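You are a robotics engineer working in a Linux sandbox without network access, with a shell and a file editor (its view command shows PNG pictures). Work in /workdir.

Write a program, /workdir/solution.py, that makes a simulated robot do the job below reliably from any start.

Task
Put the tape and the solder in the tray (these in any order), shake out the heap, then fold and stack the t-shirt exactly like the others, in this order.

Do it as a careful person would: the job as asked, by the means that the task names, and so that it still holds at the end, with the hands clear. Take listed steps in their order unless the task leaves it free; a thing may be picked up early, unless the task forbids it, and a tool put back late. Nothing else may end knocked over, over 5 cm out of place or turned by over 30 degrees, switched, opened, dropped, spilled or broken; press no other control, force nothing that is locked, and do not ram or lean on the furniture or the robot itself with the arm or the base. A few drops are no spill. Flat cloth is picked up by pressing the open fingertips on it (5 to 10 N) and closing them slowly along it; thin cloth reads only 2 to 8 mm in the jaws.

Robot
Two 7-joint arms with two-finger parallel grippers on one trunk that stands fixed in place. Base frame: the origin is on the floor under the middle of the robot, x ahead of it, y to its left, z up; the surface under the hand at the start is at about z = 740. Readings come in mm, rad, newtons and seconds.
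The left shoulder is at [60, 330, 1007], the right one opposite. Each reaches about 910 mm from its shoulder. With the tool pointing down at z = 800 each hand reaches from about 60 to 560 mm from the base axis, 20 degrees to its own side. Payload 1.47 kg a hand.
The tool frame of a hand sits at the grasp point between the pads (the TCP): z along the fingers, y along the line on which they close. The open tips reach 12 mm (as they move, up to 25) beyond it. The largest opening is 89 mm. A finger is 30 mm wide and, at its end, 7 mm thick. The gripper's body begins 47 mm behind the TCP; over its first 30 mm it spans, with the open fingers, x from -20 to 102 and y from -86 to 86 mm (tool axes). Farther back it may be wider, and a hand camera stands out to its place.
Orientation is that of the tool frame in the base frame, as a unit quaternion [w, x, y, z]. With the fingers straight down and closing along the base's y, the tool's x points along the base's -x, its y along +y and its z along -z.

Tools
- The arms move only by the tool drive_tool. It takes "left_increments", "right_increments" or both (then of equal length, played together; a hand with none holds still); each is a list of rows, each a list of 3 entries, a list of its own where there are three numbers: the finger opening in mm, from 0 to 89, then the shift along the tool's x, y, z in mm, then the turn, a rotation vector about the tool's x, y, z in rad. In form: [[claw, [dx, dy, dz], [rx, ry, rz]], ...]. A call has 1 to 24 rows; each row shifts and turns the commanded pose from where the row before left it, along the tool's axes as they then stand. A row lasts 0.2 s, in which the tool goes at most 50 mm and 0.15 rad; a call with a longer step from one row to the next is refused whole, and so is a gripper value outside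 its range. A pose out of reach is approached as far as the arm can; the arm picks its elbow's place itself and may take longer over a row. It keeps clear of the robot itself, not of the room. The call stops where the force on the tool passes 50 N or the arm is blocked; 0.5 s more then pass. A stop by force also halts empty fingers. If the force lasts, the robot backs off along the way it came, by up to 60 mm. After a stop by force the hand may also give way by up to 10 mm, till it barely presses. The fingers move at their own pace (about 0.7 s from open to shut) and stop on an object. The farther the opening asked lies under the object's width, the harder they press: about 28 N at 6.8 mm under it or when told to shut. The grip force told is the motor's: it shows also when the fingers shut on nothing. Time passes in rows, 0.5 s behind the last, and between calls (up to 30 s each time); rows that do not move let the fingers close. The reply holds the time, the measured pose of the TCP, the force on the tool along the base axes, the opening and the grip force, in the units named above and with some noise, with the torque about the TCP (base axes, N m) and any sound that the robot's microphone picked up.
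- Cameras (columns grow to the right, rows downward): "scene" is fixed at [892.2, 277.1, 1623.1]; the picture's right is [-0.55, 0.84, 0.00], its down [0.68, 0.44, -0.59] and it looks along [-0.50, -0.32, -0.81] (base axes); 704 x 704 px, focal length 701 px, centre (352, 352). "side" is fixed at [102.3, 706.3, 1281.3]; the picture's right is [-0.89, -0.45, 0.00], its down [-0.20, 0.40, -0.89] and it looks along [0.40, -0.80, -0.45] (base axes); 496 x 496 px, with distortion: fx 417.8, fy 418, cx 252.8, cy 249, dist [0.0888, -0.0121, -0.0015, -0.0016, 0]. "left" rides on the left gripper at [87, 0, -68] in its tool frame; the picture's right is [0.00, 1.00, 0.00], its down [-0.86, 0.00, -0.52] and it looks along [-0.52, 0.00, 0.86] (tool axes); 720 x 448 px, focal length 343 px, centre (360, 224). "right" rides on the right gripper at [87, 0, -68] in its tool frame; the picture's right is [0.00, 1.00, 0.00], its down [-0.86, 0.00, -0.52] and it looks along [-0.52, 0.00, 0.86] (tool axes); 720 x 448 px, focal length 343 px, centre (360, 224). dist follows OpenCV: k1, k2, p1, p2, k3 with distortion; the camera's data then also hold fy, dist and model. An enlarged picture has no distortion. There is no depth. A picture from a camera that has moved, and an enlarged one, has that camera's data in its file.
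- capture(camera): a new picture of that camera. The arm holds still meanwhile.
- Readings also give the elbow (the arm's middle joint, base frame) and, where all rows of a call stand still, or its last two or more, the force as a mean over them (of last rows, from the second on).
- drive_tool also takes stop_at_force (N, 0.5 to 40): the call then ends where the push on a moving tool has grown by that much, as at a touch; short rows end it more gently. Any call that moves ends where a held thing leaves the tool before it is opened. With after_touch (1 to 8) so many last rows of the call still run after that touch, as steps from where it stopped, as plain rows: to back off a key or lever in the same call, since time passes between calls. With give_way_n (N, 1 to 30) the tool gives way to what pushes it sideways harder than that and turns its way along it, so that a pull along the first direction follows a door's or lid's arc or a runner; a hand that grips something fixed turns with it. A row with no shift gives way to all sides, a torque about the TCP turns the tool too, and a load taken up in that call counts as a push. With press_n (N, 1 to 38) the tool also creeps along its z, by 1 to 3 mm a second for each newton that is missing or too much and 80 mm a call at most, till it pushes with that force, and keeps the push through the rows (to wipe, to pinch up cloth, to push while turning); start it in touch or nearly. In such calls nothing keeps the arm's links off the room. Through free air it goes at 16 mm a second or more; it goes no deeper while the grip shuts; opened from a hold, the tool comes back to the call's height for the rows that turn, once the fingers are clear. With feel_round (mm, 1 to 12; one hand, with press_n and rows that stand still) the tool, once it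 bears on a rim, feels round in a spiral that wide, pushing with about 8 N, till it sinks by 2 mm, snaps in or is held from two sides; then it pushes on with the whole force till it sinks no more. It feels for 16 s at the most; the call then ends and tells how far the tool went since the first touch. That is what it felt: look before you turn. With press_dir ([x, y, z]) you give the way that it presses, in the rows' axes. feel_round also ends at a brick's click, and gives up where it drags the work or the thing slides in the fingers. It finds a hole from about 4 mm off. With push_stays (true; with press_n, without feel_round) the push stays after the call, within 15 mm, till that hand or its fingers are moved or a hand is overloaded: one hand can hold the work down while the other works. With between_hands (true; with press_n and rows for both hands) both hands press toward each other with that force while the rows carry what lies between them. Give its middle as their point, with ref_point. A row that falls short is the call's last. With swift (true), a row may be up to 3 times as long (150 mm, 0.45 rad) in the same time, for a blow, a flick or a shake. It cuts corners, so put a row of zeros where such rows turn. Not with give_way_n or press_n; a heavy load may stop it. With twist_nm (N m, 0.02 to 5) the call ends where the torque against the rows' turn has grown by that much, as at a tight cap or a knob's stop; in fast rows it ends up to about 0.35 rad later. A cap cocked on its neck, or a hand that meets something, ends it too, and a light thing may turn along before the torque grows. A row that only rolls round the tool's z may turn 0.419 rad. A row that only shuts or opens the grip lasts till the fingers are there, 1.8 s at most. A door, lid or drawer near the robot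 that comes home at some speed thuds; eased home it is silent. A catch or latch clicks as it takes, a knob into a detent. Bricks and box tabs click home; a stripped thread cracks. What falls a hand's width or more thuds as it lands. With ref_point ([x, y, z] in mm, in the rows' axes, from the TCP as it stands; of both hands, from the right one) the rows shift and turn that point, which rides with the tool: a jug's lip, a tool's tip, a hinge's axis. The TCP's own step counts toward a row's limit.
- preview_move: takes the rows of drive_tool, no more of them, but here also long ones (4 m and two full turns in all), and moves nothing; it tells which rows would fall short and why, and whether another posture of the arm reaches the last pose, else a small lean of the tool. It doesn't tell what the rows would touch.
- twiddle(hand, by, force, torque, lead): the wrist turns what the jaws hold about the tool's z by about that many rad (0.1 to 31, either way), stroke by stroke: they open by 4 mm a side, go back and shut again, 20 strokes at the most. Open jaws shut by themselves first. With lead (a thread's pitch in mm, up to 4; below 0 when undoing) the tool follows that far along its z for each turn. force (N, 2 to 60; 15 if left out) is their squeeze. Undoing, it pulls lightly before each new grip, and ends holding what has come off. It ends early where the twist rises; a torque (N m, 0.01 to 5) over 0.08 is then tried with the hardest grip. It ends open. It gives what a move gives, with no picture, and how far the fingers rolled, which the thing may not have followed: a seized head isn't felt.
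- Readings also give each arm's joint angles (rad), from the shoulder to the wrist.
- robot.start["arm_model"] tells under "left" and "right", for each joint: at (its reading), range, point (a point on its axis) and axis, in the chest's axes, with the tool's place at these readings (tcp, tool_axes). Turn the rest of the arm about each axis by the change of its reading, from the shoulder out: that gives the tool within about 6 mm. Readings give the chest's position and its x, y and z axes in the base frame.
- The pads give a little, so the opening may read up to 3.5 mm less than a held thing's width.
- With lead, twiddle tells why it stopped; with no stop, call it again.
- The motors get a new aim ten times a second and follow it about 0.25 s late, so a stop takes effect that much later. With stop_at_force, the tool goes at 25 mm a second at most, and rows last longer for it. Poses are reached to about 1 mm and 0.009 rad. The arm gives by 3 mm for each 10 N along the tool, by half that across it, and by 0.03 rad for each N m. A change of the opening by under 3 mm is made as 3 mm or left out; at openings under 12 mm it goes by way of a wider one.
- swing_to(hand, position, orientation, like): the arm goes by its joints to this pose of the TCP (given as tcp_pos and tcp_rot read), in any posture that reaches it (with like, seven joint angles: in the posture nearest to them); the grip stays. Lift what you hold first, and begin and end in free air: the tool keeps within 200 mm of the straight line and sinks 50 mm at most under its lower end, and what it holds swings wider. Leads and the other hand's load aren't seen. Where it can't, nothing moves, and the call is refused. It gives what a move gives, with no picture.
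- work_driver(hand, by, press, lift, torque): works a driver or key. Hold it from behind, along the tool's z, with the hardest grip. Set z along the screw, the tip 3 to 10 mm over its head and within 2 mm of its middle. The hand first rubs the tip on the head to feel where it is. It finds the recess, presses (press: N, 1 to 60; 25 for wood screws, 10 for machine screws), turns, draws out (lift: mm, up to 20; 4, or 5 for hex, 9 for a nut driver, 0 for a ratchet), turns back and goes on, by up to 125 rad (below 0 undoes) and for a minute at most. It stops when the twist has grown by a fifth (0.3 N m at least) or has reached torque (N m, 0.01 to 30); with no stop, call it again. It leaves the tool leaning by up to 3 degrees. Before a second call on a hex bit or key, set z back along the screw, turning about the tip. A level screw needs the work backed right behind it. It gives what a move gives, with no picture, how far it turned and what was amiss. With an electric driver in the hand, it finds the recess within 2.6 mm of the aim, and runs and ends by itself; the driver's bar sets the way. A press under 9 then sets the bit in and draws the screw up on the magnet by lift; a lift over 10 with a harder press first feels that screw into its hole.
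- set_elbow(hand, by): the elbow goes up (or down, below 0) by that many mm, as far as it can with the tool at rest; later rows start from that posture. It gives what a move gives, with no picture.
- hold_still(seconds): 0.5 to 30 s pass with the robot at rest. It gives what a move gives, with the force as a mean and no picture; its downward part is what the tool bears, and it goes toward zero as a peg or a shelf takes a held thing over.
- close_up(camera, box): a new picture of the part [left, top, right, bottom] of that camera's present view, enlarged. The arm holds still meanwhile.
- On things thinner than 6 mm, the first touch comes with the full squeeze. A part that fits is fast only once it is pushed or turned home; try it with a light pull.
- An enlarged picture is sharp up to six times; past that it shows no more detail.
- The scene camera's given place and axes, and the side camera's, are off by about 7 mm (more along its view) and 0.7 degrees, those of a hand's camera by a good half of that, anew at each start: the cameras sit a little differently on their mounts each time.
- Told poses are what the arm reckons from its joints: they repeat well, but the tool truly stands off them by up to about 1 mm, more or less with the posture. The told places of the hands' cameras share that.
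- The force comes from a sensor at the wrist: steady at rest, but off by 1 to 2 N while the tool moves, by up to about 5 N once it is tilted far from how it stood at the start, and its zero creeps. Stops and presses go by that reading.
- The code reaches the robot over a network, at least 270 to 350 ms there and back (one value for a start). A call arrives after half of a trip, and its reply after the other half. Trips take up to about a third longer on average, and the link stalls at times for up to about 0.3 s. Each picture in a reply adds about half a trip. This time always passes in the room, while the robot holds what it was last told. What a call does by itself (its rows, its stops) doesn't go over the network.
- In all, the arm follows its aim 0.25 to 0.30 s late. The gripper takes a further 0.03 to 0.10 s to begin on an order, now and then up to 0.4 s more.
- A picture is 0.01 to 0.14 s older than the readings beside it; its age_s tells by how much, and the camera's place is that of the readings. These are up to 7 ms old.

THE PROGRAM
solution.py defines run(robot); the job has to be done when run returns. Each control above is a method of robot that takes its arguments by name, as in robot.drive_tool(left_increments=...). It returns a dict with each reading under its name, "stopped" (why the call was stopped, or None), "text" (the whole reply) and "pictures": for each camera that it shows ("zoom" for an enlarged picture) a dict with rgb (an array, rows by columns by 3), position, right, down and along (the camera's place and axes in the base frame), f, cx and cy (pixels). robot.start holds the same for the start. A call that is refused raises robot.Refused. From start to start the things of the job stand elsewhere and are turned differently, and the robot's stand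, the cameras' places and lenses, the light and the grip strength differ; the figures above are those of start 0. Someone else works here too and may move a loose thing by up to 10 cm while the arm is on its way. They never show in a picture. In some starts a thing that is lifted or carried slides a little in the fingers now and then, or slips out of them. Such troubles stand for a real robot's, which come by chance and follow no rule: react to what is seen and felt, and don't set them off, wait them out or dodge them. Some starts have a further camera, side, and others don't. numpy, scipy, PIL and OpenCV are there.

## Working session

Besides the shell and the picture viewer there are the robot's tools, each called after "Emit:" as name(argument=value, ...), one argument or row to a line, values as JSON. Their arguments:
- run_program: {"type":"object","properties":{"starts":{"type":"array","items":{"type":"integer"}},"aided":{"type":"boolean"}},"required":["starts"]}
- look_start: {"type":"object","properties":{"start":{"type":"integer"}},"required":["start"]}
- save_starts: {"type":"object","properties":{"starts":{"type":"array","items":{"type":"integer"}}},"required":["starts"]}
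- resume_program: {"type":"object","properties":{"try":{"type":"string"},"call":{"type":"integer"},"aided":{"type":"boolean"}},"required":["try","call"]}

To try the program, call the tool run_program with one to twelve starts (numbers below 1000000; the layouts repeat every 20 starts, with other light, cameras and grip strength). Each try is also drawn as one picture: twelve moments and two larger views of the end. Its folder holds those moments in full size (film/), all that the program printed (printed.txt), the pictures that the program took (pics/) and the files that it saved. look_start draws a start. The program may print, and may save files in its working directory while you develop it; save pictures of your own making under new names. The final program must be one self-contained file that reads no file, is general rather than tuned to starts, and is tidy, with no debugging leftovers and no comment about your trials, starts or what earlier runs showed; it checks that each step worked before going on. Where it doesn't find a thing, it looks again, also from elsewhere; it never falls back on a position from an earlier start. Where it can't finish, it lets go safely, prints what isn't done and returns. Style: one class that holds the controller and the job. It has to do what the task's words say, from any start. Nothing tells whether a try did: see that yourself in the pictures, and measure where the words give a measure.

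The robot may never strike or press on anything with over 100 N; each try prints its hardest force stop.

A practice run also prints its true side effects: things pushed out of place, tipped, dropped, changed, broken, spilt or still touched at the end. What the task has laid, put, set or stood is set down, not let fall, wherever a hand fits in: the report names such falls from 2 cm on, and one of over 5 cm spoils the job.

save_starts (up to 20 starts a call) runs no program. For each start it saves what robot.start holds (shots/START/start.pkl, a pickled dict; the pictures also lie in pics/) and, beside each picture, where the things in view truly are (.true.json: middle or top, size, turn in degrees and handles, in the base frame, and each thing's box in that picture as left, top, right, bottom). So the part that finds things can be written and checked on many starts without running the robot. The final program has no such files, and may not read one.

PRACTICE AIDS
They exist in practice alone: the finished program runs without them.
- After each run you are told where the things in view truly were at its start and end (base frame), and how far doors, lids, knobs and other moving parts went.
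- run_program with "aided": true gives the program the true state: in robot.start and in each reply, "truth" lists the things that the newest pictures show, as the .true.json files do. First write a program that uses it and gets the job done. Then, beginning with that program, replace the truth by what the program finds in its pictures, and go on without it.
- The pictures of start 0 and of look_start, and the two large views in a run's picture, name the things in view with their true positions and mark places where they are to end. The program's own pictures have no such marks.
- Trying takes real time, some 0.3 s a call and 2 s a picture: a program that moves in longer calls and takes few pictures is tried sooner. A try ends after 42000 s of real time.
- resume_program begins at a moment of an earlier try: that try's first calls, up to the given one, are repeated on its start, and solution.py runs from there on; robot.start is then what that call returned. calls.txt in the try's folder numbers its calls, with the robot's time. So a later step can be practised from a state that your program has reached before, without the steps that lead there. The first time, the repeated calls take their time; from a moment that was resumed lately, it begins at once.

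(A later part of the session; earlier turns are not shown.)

View /workdir/view/a.png

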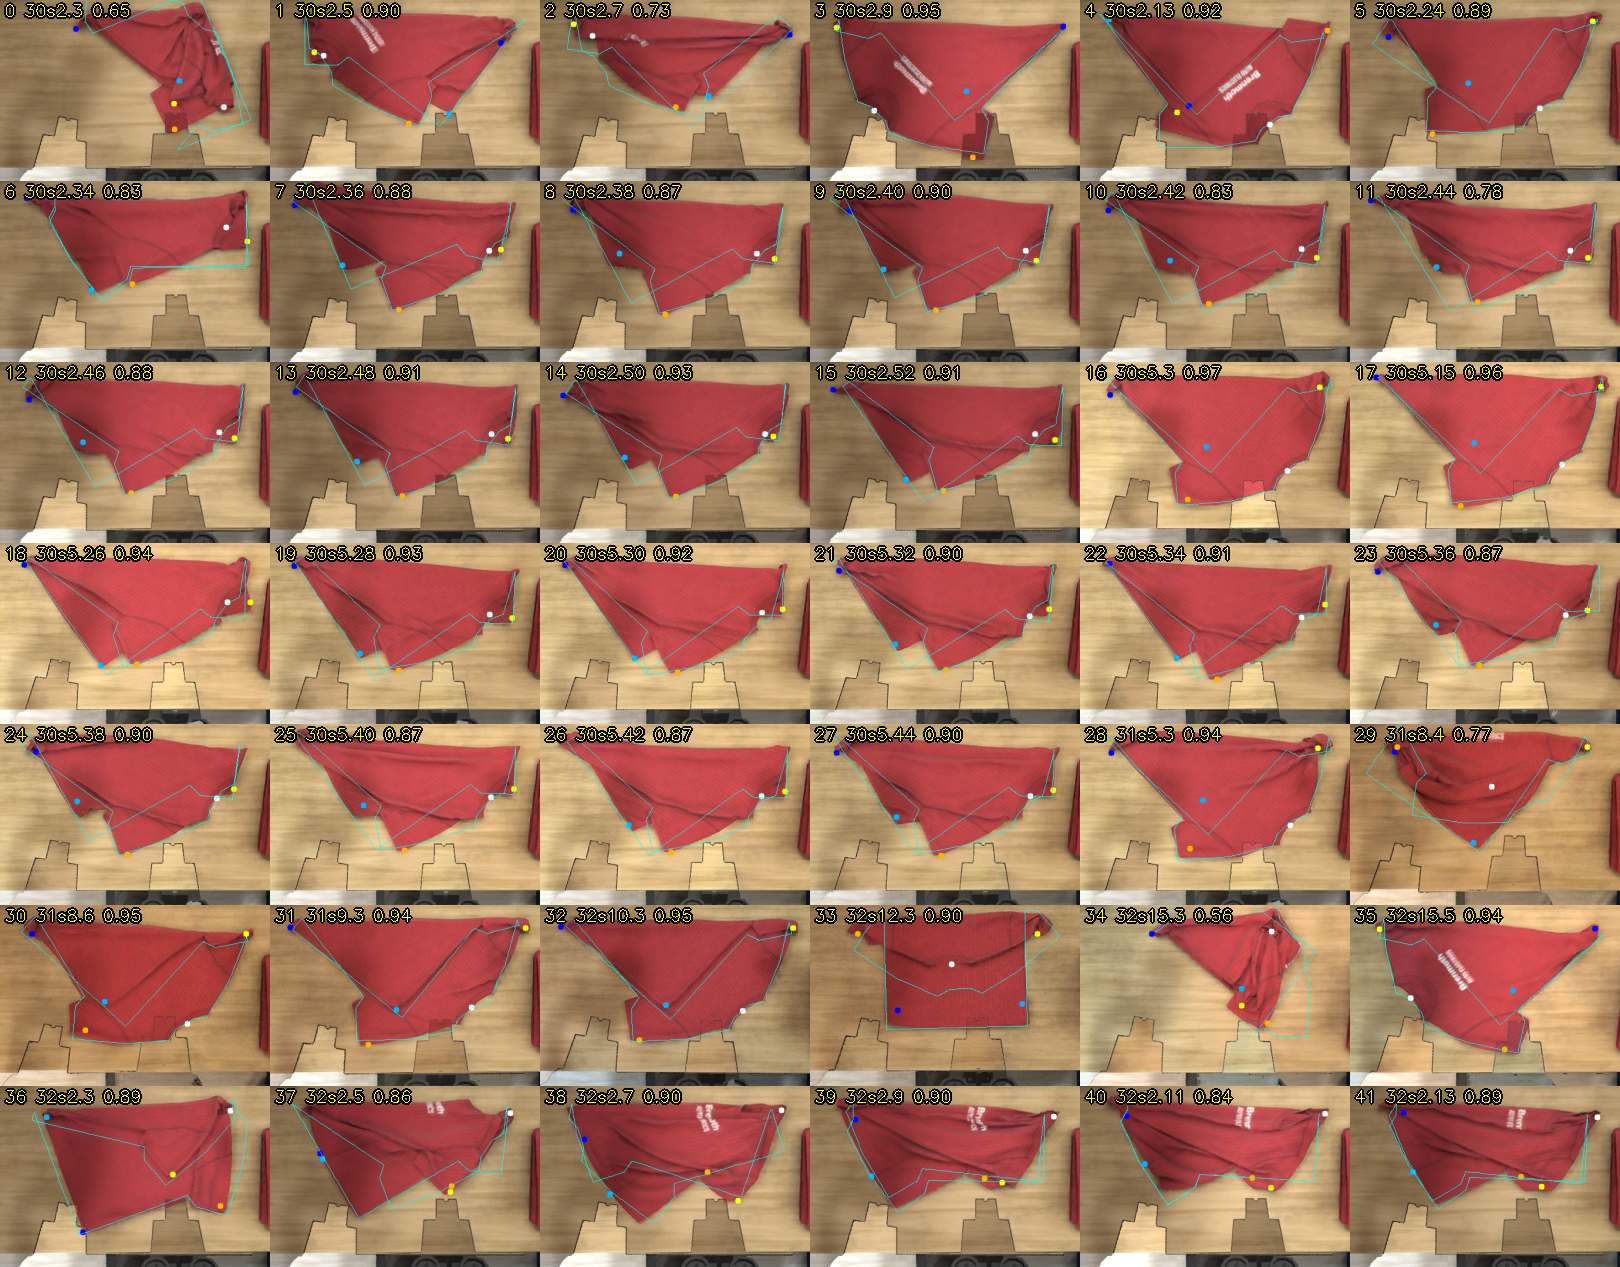

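View /workdir/view/b.png

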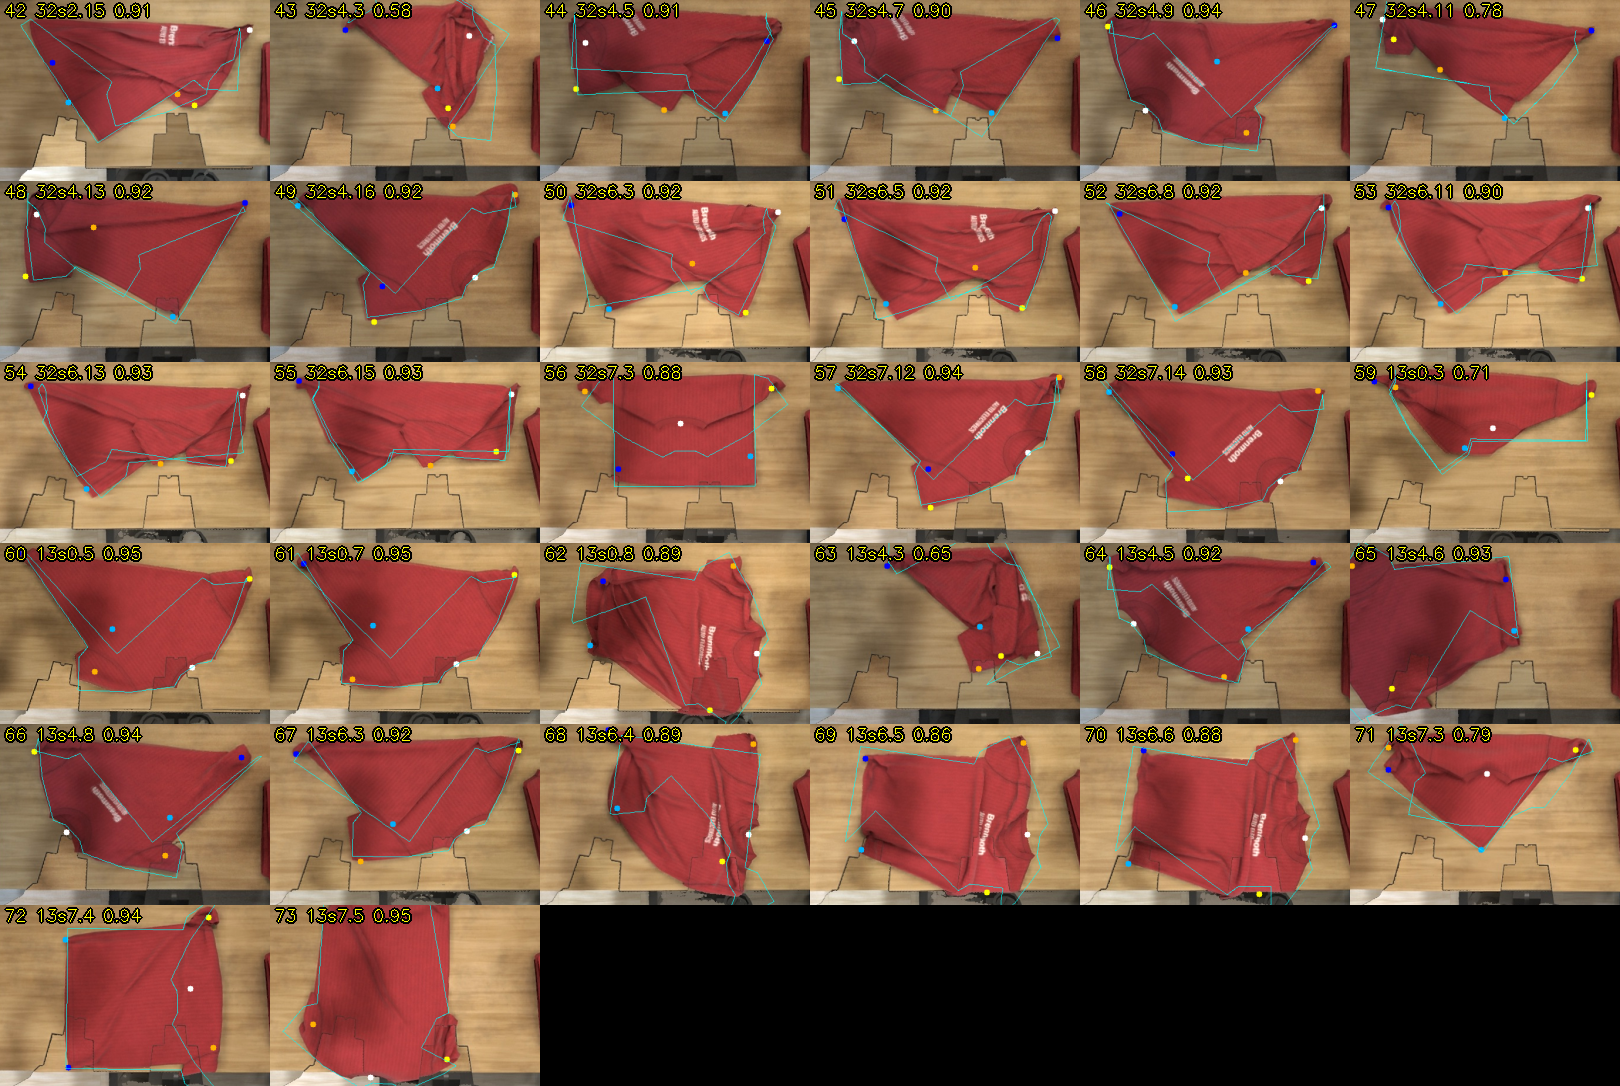

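```bash
cd /workdir; ls; ls dev; wc -l dev/job.py; cat solution.py
```

```text
dev
pics
runs
shots
solution.py
start0
view
__pycache__
allmasks.pkl
arms.py
base.py
brief.sh
col.py
data.pkl
dataset.py
devjob.py
evalfit.py
final_view.py
geo.py
job.py
job_v1.py
job_v2.py
job_v3.py
kin.py
last.sh
masks.py
mock.py
mont.py
over.py
ready.py
sees.py
show.py
940 dev/job.py
import sys; sys.path.insert(0,'/workdir/dev')
from devjob import *
def run(robot):
    j=Dev(robot); j.cap=520; log('start',time.strftime('%H:%M:%S'))
    try: j.run()
    except Capped: log('## capped')
    j.picture('scene'); log('end',time.strftime('%H:%M:%S'))
```

```bash
cd /workdir; sed -n 1,420p dev/job.py
```

```text
"""Stow the tape and the solder, shake out the t-shirt, fold it and stack it on its pile."""
import cv2
import numpy as np
from scipy import ndimage, optimize
from scipy.spatial.transform import Rotation

HANDS = ("left", "right")
SIDE = {"left": 1, "right": -1}
SHOULDER = {"left": np.array([60.0, 330.0, 1007.0]), "right": np.array([60.0, -330.0, 1007.0])}
TABLE = 740.0
NEAR_EDGE = 280.0

# Pictures are resampled onto a plan of the table, indexed [x, y].
CELL = 2.0
ORIGIN = np.array([200.0, -940.0])
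PLAN = np.stack(np.meshgrid(np.arange(ORIGIN[0], 1080, CELL), np.arange(ORIGIN[1], 400, CELL), indexing="ij"), -1)

# Diameter and height of the small things, and their place in the tray: to the left and toward the robot.
SMALL = {"tape": (54.0, 19.0, (24, 0)), "solder": (40.0, 25.0, (-31, -16))}
MIDLINE = -20.0
HEM = 905.0
PILE_TOP = 779.0
TRAY_HEIGHT = 26.0
TRAY_HALFWAY = (np.array([735.0, 315.0]), 84.0)
TRAY_PARKED = (np.array([935.0, 322.0]), 85.0)

# One half of the t-shirt's pattern: across from its middle, up from its hem.
PATTERN = {"hem": (240, 0), "armpit": (240, 392), "underarm": (285, 405), "cuff": (352, 495),
           "shoulder": (208, 603), "neck": (76, 672), "nape": (35, 652)}
FOLDED = (360.0, 282.0)
# Folds are round and spread, so they are aimed this much inside the finished size.
SPREAD = (10.0, 16.0)


class Trouble(Exception):
    """A step did not go as planned."""


def unit(degrees):
    return np.array([np.cos(np.radians(degrees)), np.sin(np.radians(degrees))])


def heading(vector):
    return np.degrees(np.arctan2(vector[1], vector[0]))


def wrap(angle, period=360):
    return (angle + period / 2) % period - period / 2


def norm(vector):
    return np.linalg.norm(vector, axis=-1)


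def at(xy, z):
    return np.array([xy[0], xy[1], z], float)


def turned(points, degrees):
    c, s = unit(degrees)
    return np.asarray(points, float) @ np.array([[c, s], [-s, c]])


def tool(azimuth, tilt=0.0):
    """Tool axes with the camera on the side of the azimuth, the fingers leaning that way from straight down."""
    return Rotation.from_euler("ZY", [azimuth, -tilt], degrees=True).as_matrix() @ np.diag([1.0, -1.0, -1.0])


def tip_length(opening):
    """How far the fingertips reach beyond the TCP."""
    return 25.6 - 0.00265 * (opening - 19) ** 2


class Job:
    def __init__(self, robot):
        self.robot = robot
        self.now = robot.start
        self.claw = {hand: 89.0 for hand in HANDS}
        self.wood = {}
        self.pile = None
        self.pile_home = None
        self.tray_home = None

    # ---------------------------------------------------------------- moving

    def pos(self, hand):
        return np.array(self.now[hand + "_tcp_pos"], float)

    def axes(self, hand):
        w, x, y, z = self.now[hand + "_tcp_rot"]
        return Rotation.from_quat([x, y, z, w]).as_matrix()

    def width(self, hand):
        return self.now[hand + "_width"]

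    def call(self, control, **arguments):
        try:
            reply = getattr(self.robot, control)(**arguments)
        except self.robot.Refused as refusal:
            raise Trouble(f"{control} was refused: {refusal}")
        if "clock" in reply and "left_tcp_pos" in reply:
            self.now = reply
        return reply

    @staticmethod
    def stretch(hand, point, axes):
        """Distance from the shoulder to the wrist that a pose needs."""
        arm = np.asarray(point) - 247 * axes[:, 2] - SHOULDER[hand]
        along = arm @ axes[:, 2]
        return np.hypot(along, norm(arm - along * axes[:, 2]) - 76)

    @staticmethod
    def bearing(hand, point):
        return heading(np.asarray(point)[:2] - SHOULDER[hand][:2])

    def easy(self, hand, point, least=0, azimuth=None):
        """The most upright orientation in which the hand reaches a point with ease, rolled to an azimuth if given."""
        bearing = self.bearing(hand, point)
        roll = Rotation.from_euler("z", 0 if azimuth is None else bearing - azimuth, degrees=True).as_matrix()
        options = [tool(bearing, tilt) @ roll for tilt in sorted(range(least or -40, 120, 2), key=abs)]
        return min(options, key=lambda axes: max(abs(self.stretch(hand, point, axes) - 425), 185))

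    def go(self, *legs, step=48.0, **options):
        """Drive through legs of {hand: (position, axes, opening)}; None keeps what is, a leg may set its own step."""
        hands = [hand for hand in HANDS if any(hand in leg for leg in legs)]
        last = {hand: (self.pos(hand), self.axes(hand), self.claw[hand]) for hand in hands}
        way = []
        for leg in legs:
            goal = {hand: tuple(old if new is None else new for old, new in zip(last[hand], leg.get(hand, [None] * 3)))
                    for hand in hands}
            shift = {hand: np.asarray(goal[hand][0], float) - last[hand][0] for hand in hands}
            turn = {hand: Rotation.from_matrix(last[hand][1].T @ goal[hand][1]).as_rotvec() for hand in hands}
            most = 0.42 if options.get("swift") else 0.14
            count = int(np.ceil(max([1] + [max(norm(shift[hand]) / leg.get("step", step), norm(turn[hand]) / most)
                                           for hand in hands])))
            for part in np.arange(1, count + 1) / count:
                way.append({hand: (last[hand][0] + shift[hand] * part,
                                   last[hand][1] @ Rotation.from_rotvec(turn[hand] * part).as_matrix(), goal[hand][2])
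                            for hand in hands})
            last = {hand: (np.asarray(goal[hand][0], float),) + goal[hand][1:] for hand in hands}
        for first in range(0, len(way), 24):
            if not self.drive(way[first:first + 24], options):
                return False
        return True

    def drive(self, way, options):
        """Play up to 24 poses in one call; False if it ended at the touch that was asked for."""
        limits = (149.0, 0.44) if options.get("swift") else (49.9, 0.149)
        rows = {}
        for hand in way[0]:
            point, axes = self.pos(hand), self.axes(hand)
            rows[hand + "_increments"] = []
            for pose in way:
                steps = [axes.T @ (pose[hand][0] - point), Rotation.from_matrix(axes.T @ pose[hand][1]).as_rotvec()]
                shift, turn = (move * min(1, limit / (norm(move) + 1e-9)) for move, limit in zip(steps, limits))
                point, axes = point + axes @ shift, axes @ Rotation.from_rotvec(turn).as_matrix()
                rows[hand + "_increments"].append([float(pose[hand][2]), shift.tolist(), turn.tolist()])
        reply = self.call("drive_tool", **rows, **options)
        stopped = reply["stopped"]
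        if not stopped:
            self.claw.update({hand: pose[2] for hand, pose in way[-1].items()})
            for hand, pose in way[-1].items():
                if norm(self.pos(hand) - pose[0]) > 25:
                    raise Trouble(f"the {hand} hand fell short")
            return True
        if "stop_at_force" in options and "left the tool" not in stopped:
            return False
        raise Trouble(stopped)

    def move(self, hand, point=None, axes=None, opening=None, **options):
        return self.go({hand: (point, axes, opening)}, **options)

    def swing(self, hand, point, azimuth, tilt):
        """Go by the joints to a pose in free air, ending with the elbow up and no joint wound up."""
        x, y, z, w = Rotation.from_matrix(tool(azimuth, tilt)).as_quat()
        like = [-SIDE[hand] * np.radians(self.bearing(hand, point)), 0.0, 0.0, 1.8, 0.0, 1.3, 0.0]
        self.call("swing_to", hand=hand, position=[float(v) for v in point], orientation=[w, x, y, z], like=like)

    # ---------------------------------------------------------------- seeing

    def picture(self, camera):
        return self.sorted_colours(self.call("capture", camera=camera)["pictures"][camera], camera)

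    def sorted_colours(self, picture, camera):
        """Add to a picture which pixels show what, judging their colour against that of the table."""
        light = np.log(cv2.GaussianBlur(picture["rgb"].astype(np.float32), (0, 0), 0.8) + 6)
        colour = np.stack([light[..., 0] - light[..., 1], light[..., 2] - light[..., 1], light[..., 1]], -1)
        wood = (colour[..., 0] > 0.02) & (colour[..., 0] < 0.48) & (colour[..., 1] < -0.2) & (colour[..., 2] > 4)
        if wood.mean() > 0.1 or camera not in self.wood:
            self.wood[camera] = np.median(colour[wood], 0)
        red, blue, bright = np.moveaxis(colour - self.wood[camera], -1, 0)
        return dict(picture, bright=bright,
                    cloth=(red > 0.27) & (blue > 0.13),
                    table=(abs(red) < 0.27) & (abs(blue) < 0.16) & (bright > -1.3),
                    tape=(red < -0.3) & (blue > 0.65) & (bright > -1.3),
                    tray=(red < -0.5) & (blue < 0.3),
                    solder=(abs(red + 0.17) < 0.14) & (blue > 0.15) & (blue < 0.6) & (bright > -0.3),
                    letters=(red < 0.2) & (blue > 0.16) & (bright > -0.25))

    @staticmethod
    def plan(picture, layer, z):
        """One layer of a picture, laid onto the plan at the height z."""
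        ray = np.dstack([PLAN, np.full(PLAN.shape[:2], z)]) - np.array(picture["position"])
        depth = np.maximum(ray @ np.array(picture["along"]), 1e-3)
        column, row = (np.clip(picture["f"] * (ray @ np.array(picture[axis])) / depth + picture[centre] - 0.5, -9, 9999)
                       for axis, centre in (("right", "cx"), ("down", "cy")))
        return cv2.remap(picture[layer].astype(np.float32), column.astype(np.float32), row.astype(np.float32),
                         cv2.INTER_LINEAR)

    @staticmethod
    def blobs(mask, most):
        """The connected parts of a mask, the largest first."""
        _, labels, stats, _ = cv2.connectedComponentsWithStats(mask.astype(np.uint8))
        return [labels == label for label in 1 + np.argsort(-stats[1:, cv2.CC_STAT_AREA])[:most]]

    @staticmethod
    def outline(mask):
        contour = max(cv2.findContours(mask.astype(np.uint8), cv2.RETR_EXTERNAL, cv2.CHAIN_APPROX_NONE)[0], key=len)
        return ORIGIN + contour[:, 0, ::-1] * CELL

    def spot_small(self, picture, name):
        """Where the tape or the solder stands in a picture, or None."""
        diameter, height, _ = SMALL[name]
        z = TABLE + height * (0.6 if name == "tape" else 1)
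        ground = self.plan(picture, "table", z) + self.plan(picture, "tray", z)
        for blob in self.blobs(self.plan(picture, name, z) > 0.5, 12):
            if not 0.25 < blob.sum() * CELL ** 2 / diameter ** 2 < 1.6:
                continue
            if name == "tape":
                centre, radius = cv2.minEnclosingCircle(self.outline(blob).astype(np.float32))
            else:
                depth = ndimage.distance_transform_edt(ndimage.binary_fill_holes(blob)) * CELL
                centre, radius = PLAN[depth > depth.max() - 2].mean(0), depth.max()
            around = abs(norm(PLAN - centre) - diameter / 2 - 12) < 5
            if 0.7 < 2 * radius / diameter < 1.4 and ground[around].mean() > 0.5 and centre[0] > NEAR_EDGE:
                return np.array(centre)
        return None

    def spot_tray(self, picture):
        """The tray's middle and the heading of its long side (to the left) in a picture, or None."""
        for blob in self.blobs(self.plan(picture, "tray", TABLE + TRAY_HEIGHT - 2) > 0.5, 1):
            centre, size, angle = cv2.minAreaRect(self.outline(blob).astype(np.float32))
            if 108 < min(size) and max(size) < 160:
                return np.array(centre), 90 + wrap(angle, 90)
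        return None

    def search(self, hand, spot, what, places):
        """Look from the present pose, then from the given places, until the spotter finds its thing."""
        for place in [None] + list(places):
            if place is not None:
                self.go({hand: (at(self.pos(hand), max(self.pos(hand)[2], 980)), None, None)},
                        {hand: (place, tool(self.bearing(hand, place), 25), 89)})
            found = spot(self.picture(hand))
            if found is not None:
                return found
        raise Trouble(f"the {what} was not found")

    # ---------------------------------------------------------------- tape, solder and tray

    def find_tray(self):
        """Find the tray with the left hand's camera, which ends up right above it."""
        places = ([750, 290, 1080], [420, 120, 1080], [480, -100, 1080])
        centre, _ = self.search("left", self.spot_tray, "tray", places)
        azimuth = self.bearing("left", centre)
        point = at(np.minimum(centre - unit(azimuth) * 60, [880, 295]), 960)
        self.move("left", point, self.easy("left", point, 30), 89)
        return self.search("left", self.spot_tray, "tray", places)

    def stow(self, name):
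        """Bring the tape or the solder into the tray, until it is seen there."""
        diameter, height, offset = SMALL[name]
        places = ([420, -450, 1100], [420, 0, 1100], [680, -250, 1100], [330, -250, 1100])
        for _ in range(6):
            self.move("right", [400, -200, 1120], tool(10, 25), 89)
            thing = self.search("right", lambda picture: self.spot_small(picture, name), name, places)
            tray, along = self.search("right", self.spot_tray, "tray", places[1:] + places[:1])
            if np.all(abs(turned(thing - tray, -along)) < np.array([66, 61]) - diameter / 2):
                return
            try:
                self.carry(name, thing, tray, along)
            except Trouble as trouble:
                print(f"{name}: {trouble}")
            self.move("right", at(self.pos("right"), 960), opening=min(89, self.width("right") + 10))
        raise Trouble(f"the {name} is not in the tray")

    def carry(self, name, thing, tray, along):
        diameter, height, offset = SMALL[name]
        axes = tool(along)
        eye = unit(along) * 45
        self.move("right", at(tray - eye, 930), axes, 89)
        tray, along = self.spot_tray(self.picture("right")) or (tray, along)
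        for _ in range(4):
            self.go({"right": (at(thing - eye, 930), axes, 89)}, {"right": (at(thing, 830), axes, 89)})
            seen = self.spot_small(self.picture("right"), name)
            if seen is None:
                raise Trouble("it is no longer there")
            thing, moved = seen, norm(seen - thing)
            if moved < 15:
                break
        low = TABLE + tip_length(diameter) + 3
        self.move("right", at(thing, TABLE + height + 28), axes, diameter + 24)
        if not self.move("right", at(thing, low), step=10, stop_at_force=6):
            raise Trouble("the fingers met something")
        self.move("right", opening=diameter - 8)
        if self.width("right") < diameter - 6:
            raise Trouble("the grip is empty")
        goal = tray + turned(offset, along)
        over = low + TRAY_HEIGHT + 35
        self.go({"right": (at(thing, over), None, None)}, {"right": (at(goal, over), tool(along), None)})
        self.move("right", at(goal, low + 2), step=10, stop_at_force=3)
        if self.pos("right")[2] > low + 19:
            self.go({"right": (at(goal, over), None, None)}, {"right": (at(tray - unit(along) * 130, over), None, None)})
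            self.move("right", at(self.pos("right"), low), step=10, stop_at_force=3)
        self.move("right", opening=diameter + 9)

    def slide_tray(self, goal, goal_along):
        """Slide the tray by its right wall, with a new grip halfway, until it is seen at the goal."""
        halfway = TRAY_HALFWAY[0][0]
        for corner in (36, 42) * 4:
            tray, along = self.find_tray()
            if norm(tray - goal) < 15 and abs(along - goal_along) < 10:
                return
            end, end_along = TRAY_HALFWAY if (tray[0] - halfway) * np.sign(halfway - goal[0]) > 40 else (goal, goal_along)
            tilt = 40 if max(tray[0], end[0]) > 800 else 0

            def hold(middle, angle, lift=0):
                return at(middle + turned([-63, corner], angle), TABLE + 35 + lift), tool(angle - 90, tilt)

            try:
                self.go({"left": hold(tray, along, 70) + (28,)}, {"left": hold(tray, along, 30) + (28,)})
                if not self.move("left", *hold(tray, along), step=10, stop_at_force=6):
                    raise Trouble("the fingers met something")
                self.move("left", opening=0)
                if self.width("left") < 1:
                    raise Trouble("the grip is empty")
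                self.move("left", *hold(end, end_along), step=30)
            except Trouble as trouble:
                print(f"tray: {trouble}")
            self.go({"left": (None, None, 20)}, {"left": (self.pos("left") - self.axes("left")[:, 2] * 90, None, None)})
        raise Trouble("the tray could not be moved")

    # ---------------------------------------------------------------- the shape of the shirt

    def shirt_mask(self, pictures):
        """The loose shirt on the plan, and how much of its print shows (mm2)."""
        votes = np.zeros(PLAN.shape[:2])
        letters = np.zeros(PLAN.shape[:2], bool)
        for picture in pictures:
            eye = np.array(picture["position"])
            weight = 1 / (1 + (norm(PLAN - eye[:2]) / (eye[2] - TABLE)) ** 2) ** 3
            cloth, table, tray, white = (self.plan(picture, layer, TABLE + 4)
                                         for layer in ("cloth", "table", "tray", "letters"))
            if self.pile is not None:
                shadow = self.pile_shadow(eye)
                cloth, white, table = cloth * ~shadow, white * ~shadow, table + 0.01 * shadow
            votes += weight * (cloth - table - tray)
            letters |= white > 0.5
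        unknown = (abs(votes) < 1e-5) & (PLAN[..., 0] > NEAR_EDGE) & (PLAN[..., 1] < 375)
        gap, nearest = ndimage.distance_transform_edt(unknown, return_indices=True)
        mask = ndimage.binary_opening((votes[tuple(nearest)] > 0) & (gap * CELL < 25), iterations=2)
        for blob in self.blobs(ndimage.binary_closing(mask, iterations=2), 1):
            blob = ndimage.binary_fill_holes(blob)
            return blob, (letters & ndimage.binary_erosion(blob, iterations=5)).sum() * CELL ** 2
        raise Trouble("the shirt was not found")

    def pile_shadow(self, eye):
        """The part of the plan that the pile covers, seen from a camera."""
        centre, angle, size = self.pile
        corners = centre + turned(np.array([[1, 1], [1, -1], [-1, -1], [-1, 1]]) * (size / 2 + 12), angle)
        corners = np.vstack([corners, eye[:2] + (corners - eye[:2]) * (eye[2] - TABLE) / (eye[2] - TABLE - 45)])
        hull = cv2.convexHull(np.round((corners - ORIGIN) / CELL)[:, ::-1].astype(np.int32))
        return cv2.fillConvexPoly(np.zeros(PLAN.shape[:2], np.uint8), hull, 1) > 0

    @staticmethod
    def placed(points, shape):
        """Where points of the pattern lie for a shape: x, y, heading, and a crease's heading and distance."""
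        points = np.asarray(points, float) - [0, 350]
        beyond = np.maximum(points @ unit(shape[3]) - shape[4], 0)
        return turned(points - 2 * beyond[..., None] * unit(shape[3]), shape[2]) + shape[:2]

    @staticmethod
    def on_shirt(points, shape):
        """How far points lie across from the middle and up from the hem of a flat shape."""
        return np.moveaxis(turned(points - shape[:2], -shape[2]) + [0, 350], -1, 0)

    def layers(self, shape, corner, cell, size):
        """How many plies (0 to 2) of a shape lie over each cell of a raster."""
        half = np.array(list(PATTERN.values()), float)
        ring = np.vstack([half, half[::-1] * [-1, 1], half[:1]])
        beyond = (ring - [0, 350]) @ unit(shape[3]) - shape[4]
        plies = np.zeros(size, np.uint8)
        for side in (beyond, -beyond):
            part = []
            for k in range(len(ring) - 1):
                if side[k] > 0:
                    part.append(ring[k])
                if side[k] * side[k + 1] < 0:
                    part.append(ring[k] + (ring[k + 1] - ring[k]) * side[k] / (side[k] - side[k + 1]))
            if part:
                pixels = np.round((self.placed(part, shape) - corner)[:, ::-1] / cell * 16).astype(np.int32)
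                plies += cv2.fillPoly(np.zeros(size, np.uint8), [pixels], 1, shift=4)
        return plies

    def fit_shape(self, mask):
        """The pattern, creased once at the most, that best matches a mask, and how well (0 to 1)."""
        coarse = mask[::3, ::3]
        cell = 3 * CELL
        seen = (PLAN[::3, ::3, 0] > NEAR_EDGE) | coarse

        def rings(image):
            centre = np.array(ndimage.center_of_mass(image))
            polar = cv2.warpPolar(image.astype(np.float32), (28, 72), tuple(centre[::-1]), 560 / cell,
                                  cv2.INTER_LINEAR + cv2.WARP_FILL_OUTLIERS)
            return centre * cell, polar * np.sqrt(np.arange(28) + 0.5)

        def misfit(shape):
            model = (self.layers(shape, ORIGIN, cell, coarse.shape) > 0) & seen
            return 1 - (model & coarse).sum() / (model | coarse).sum()

        middle, target = rings(coarse)
```

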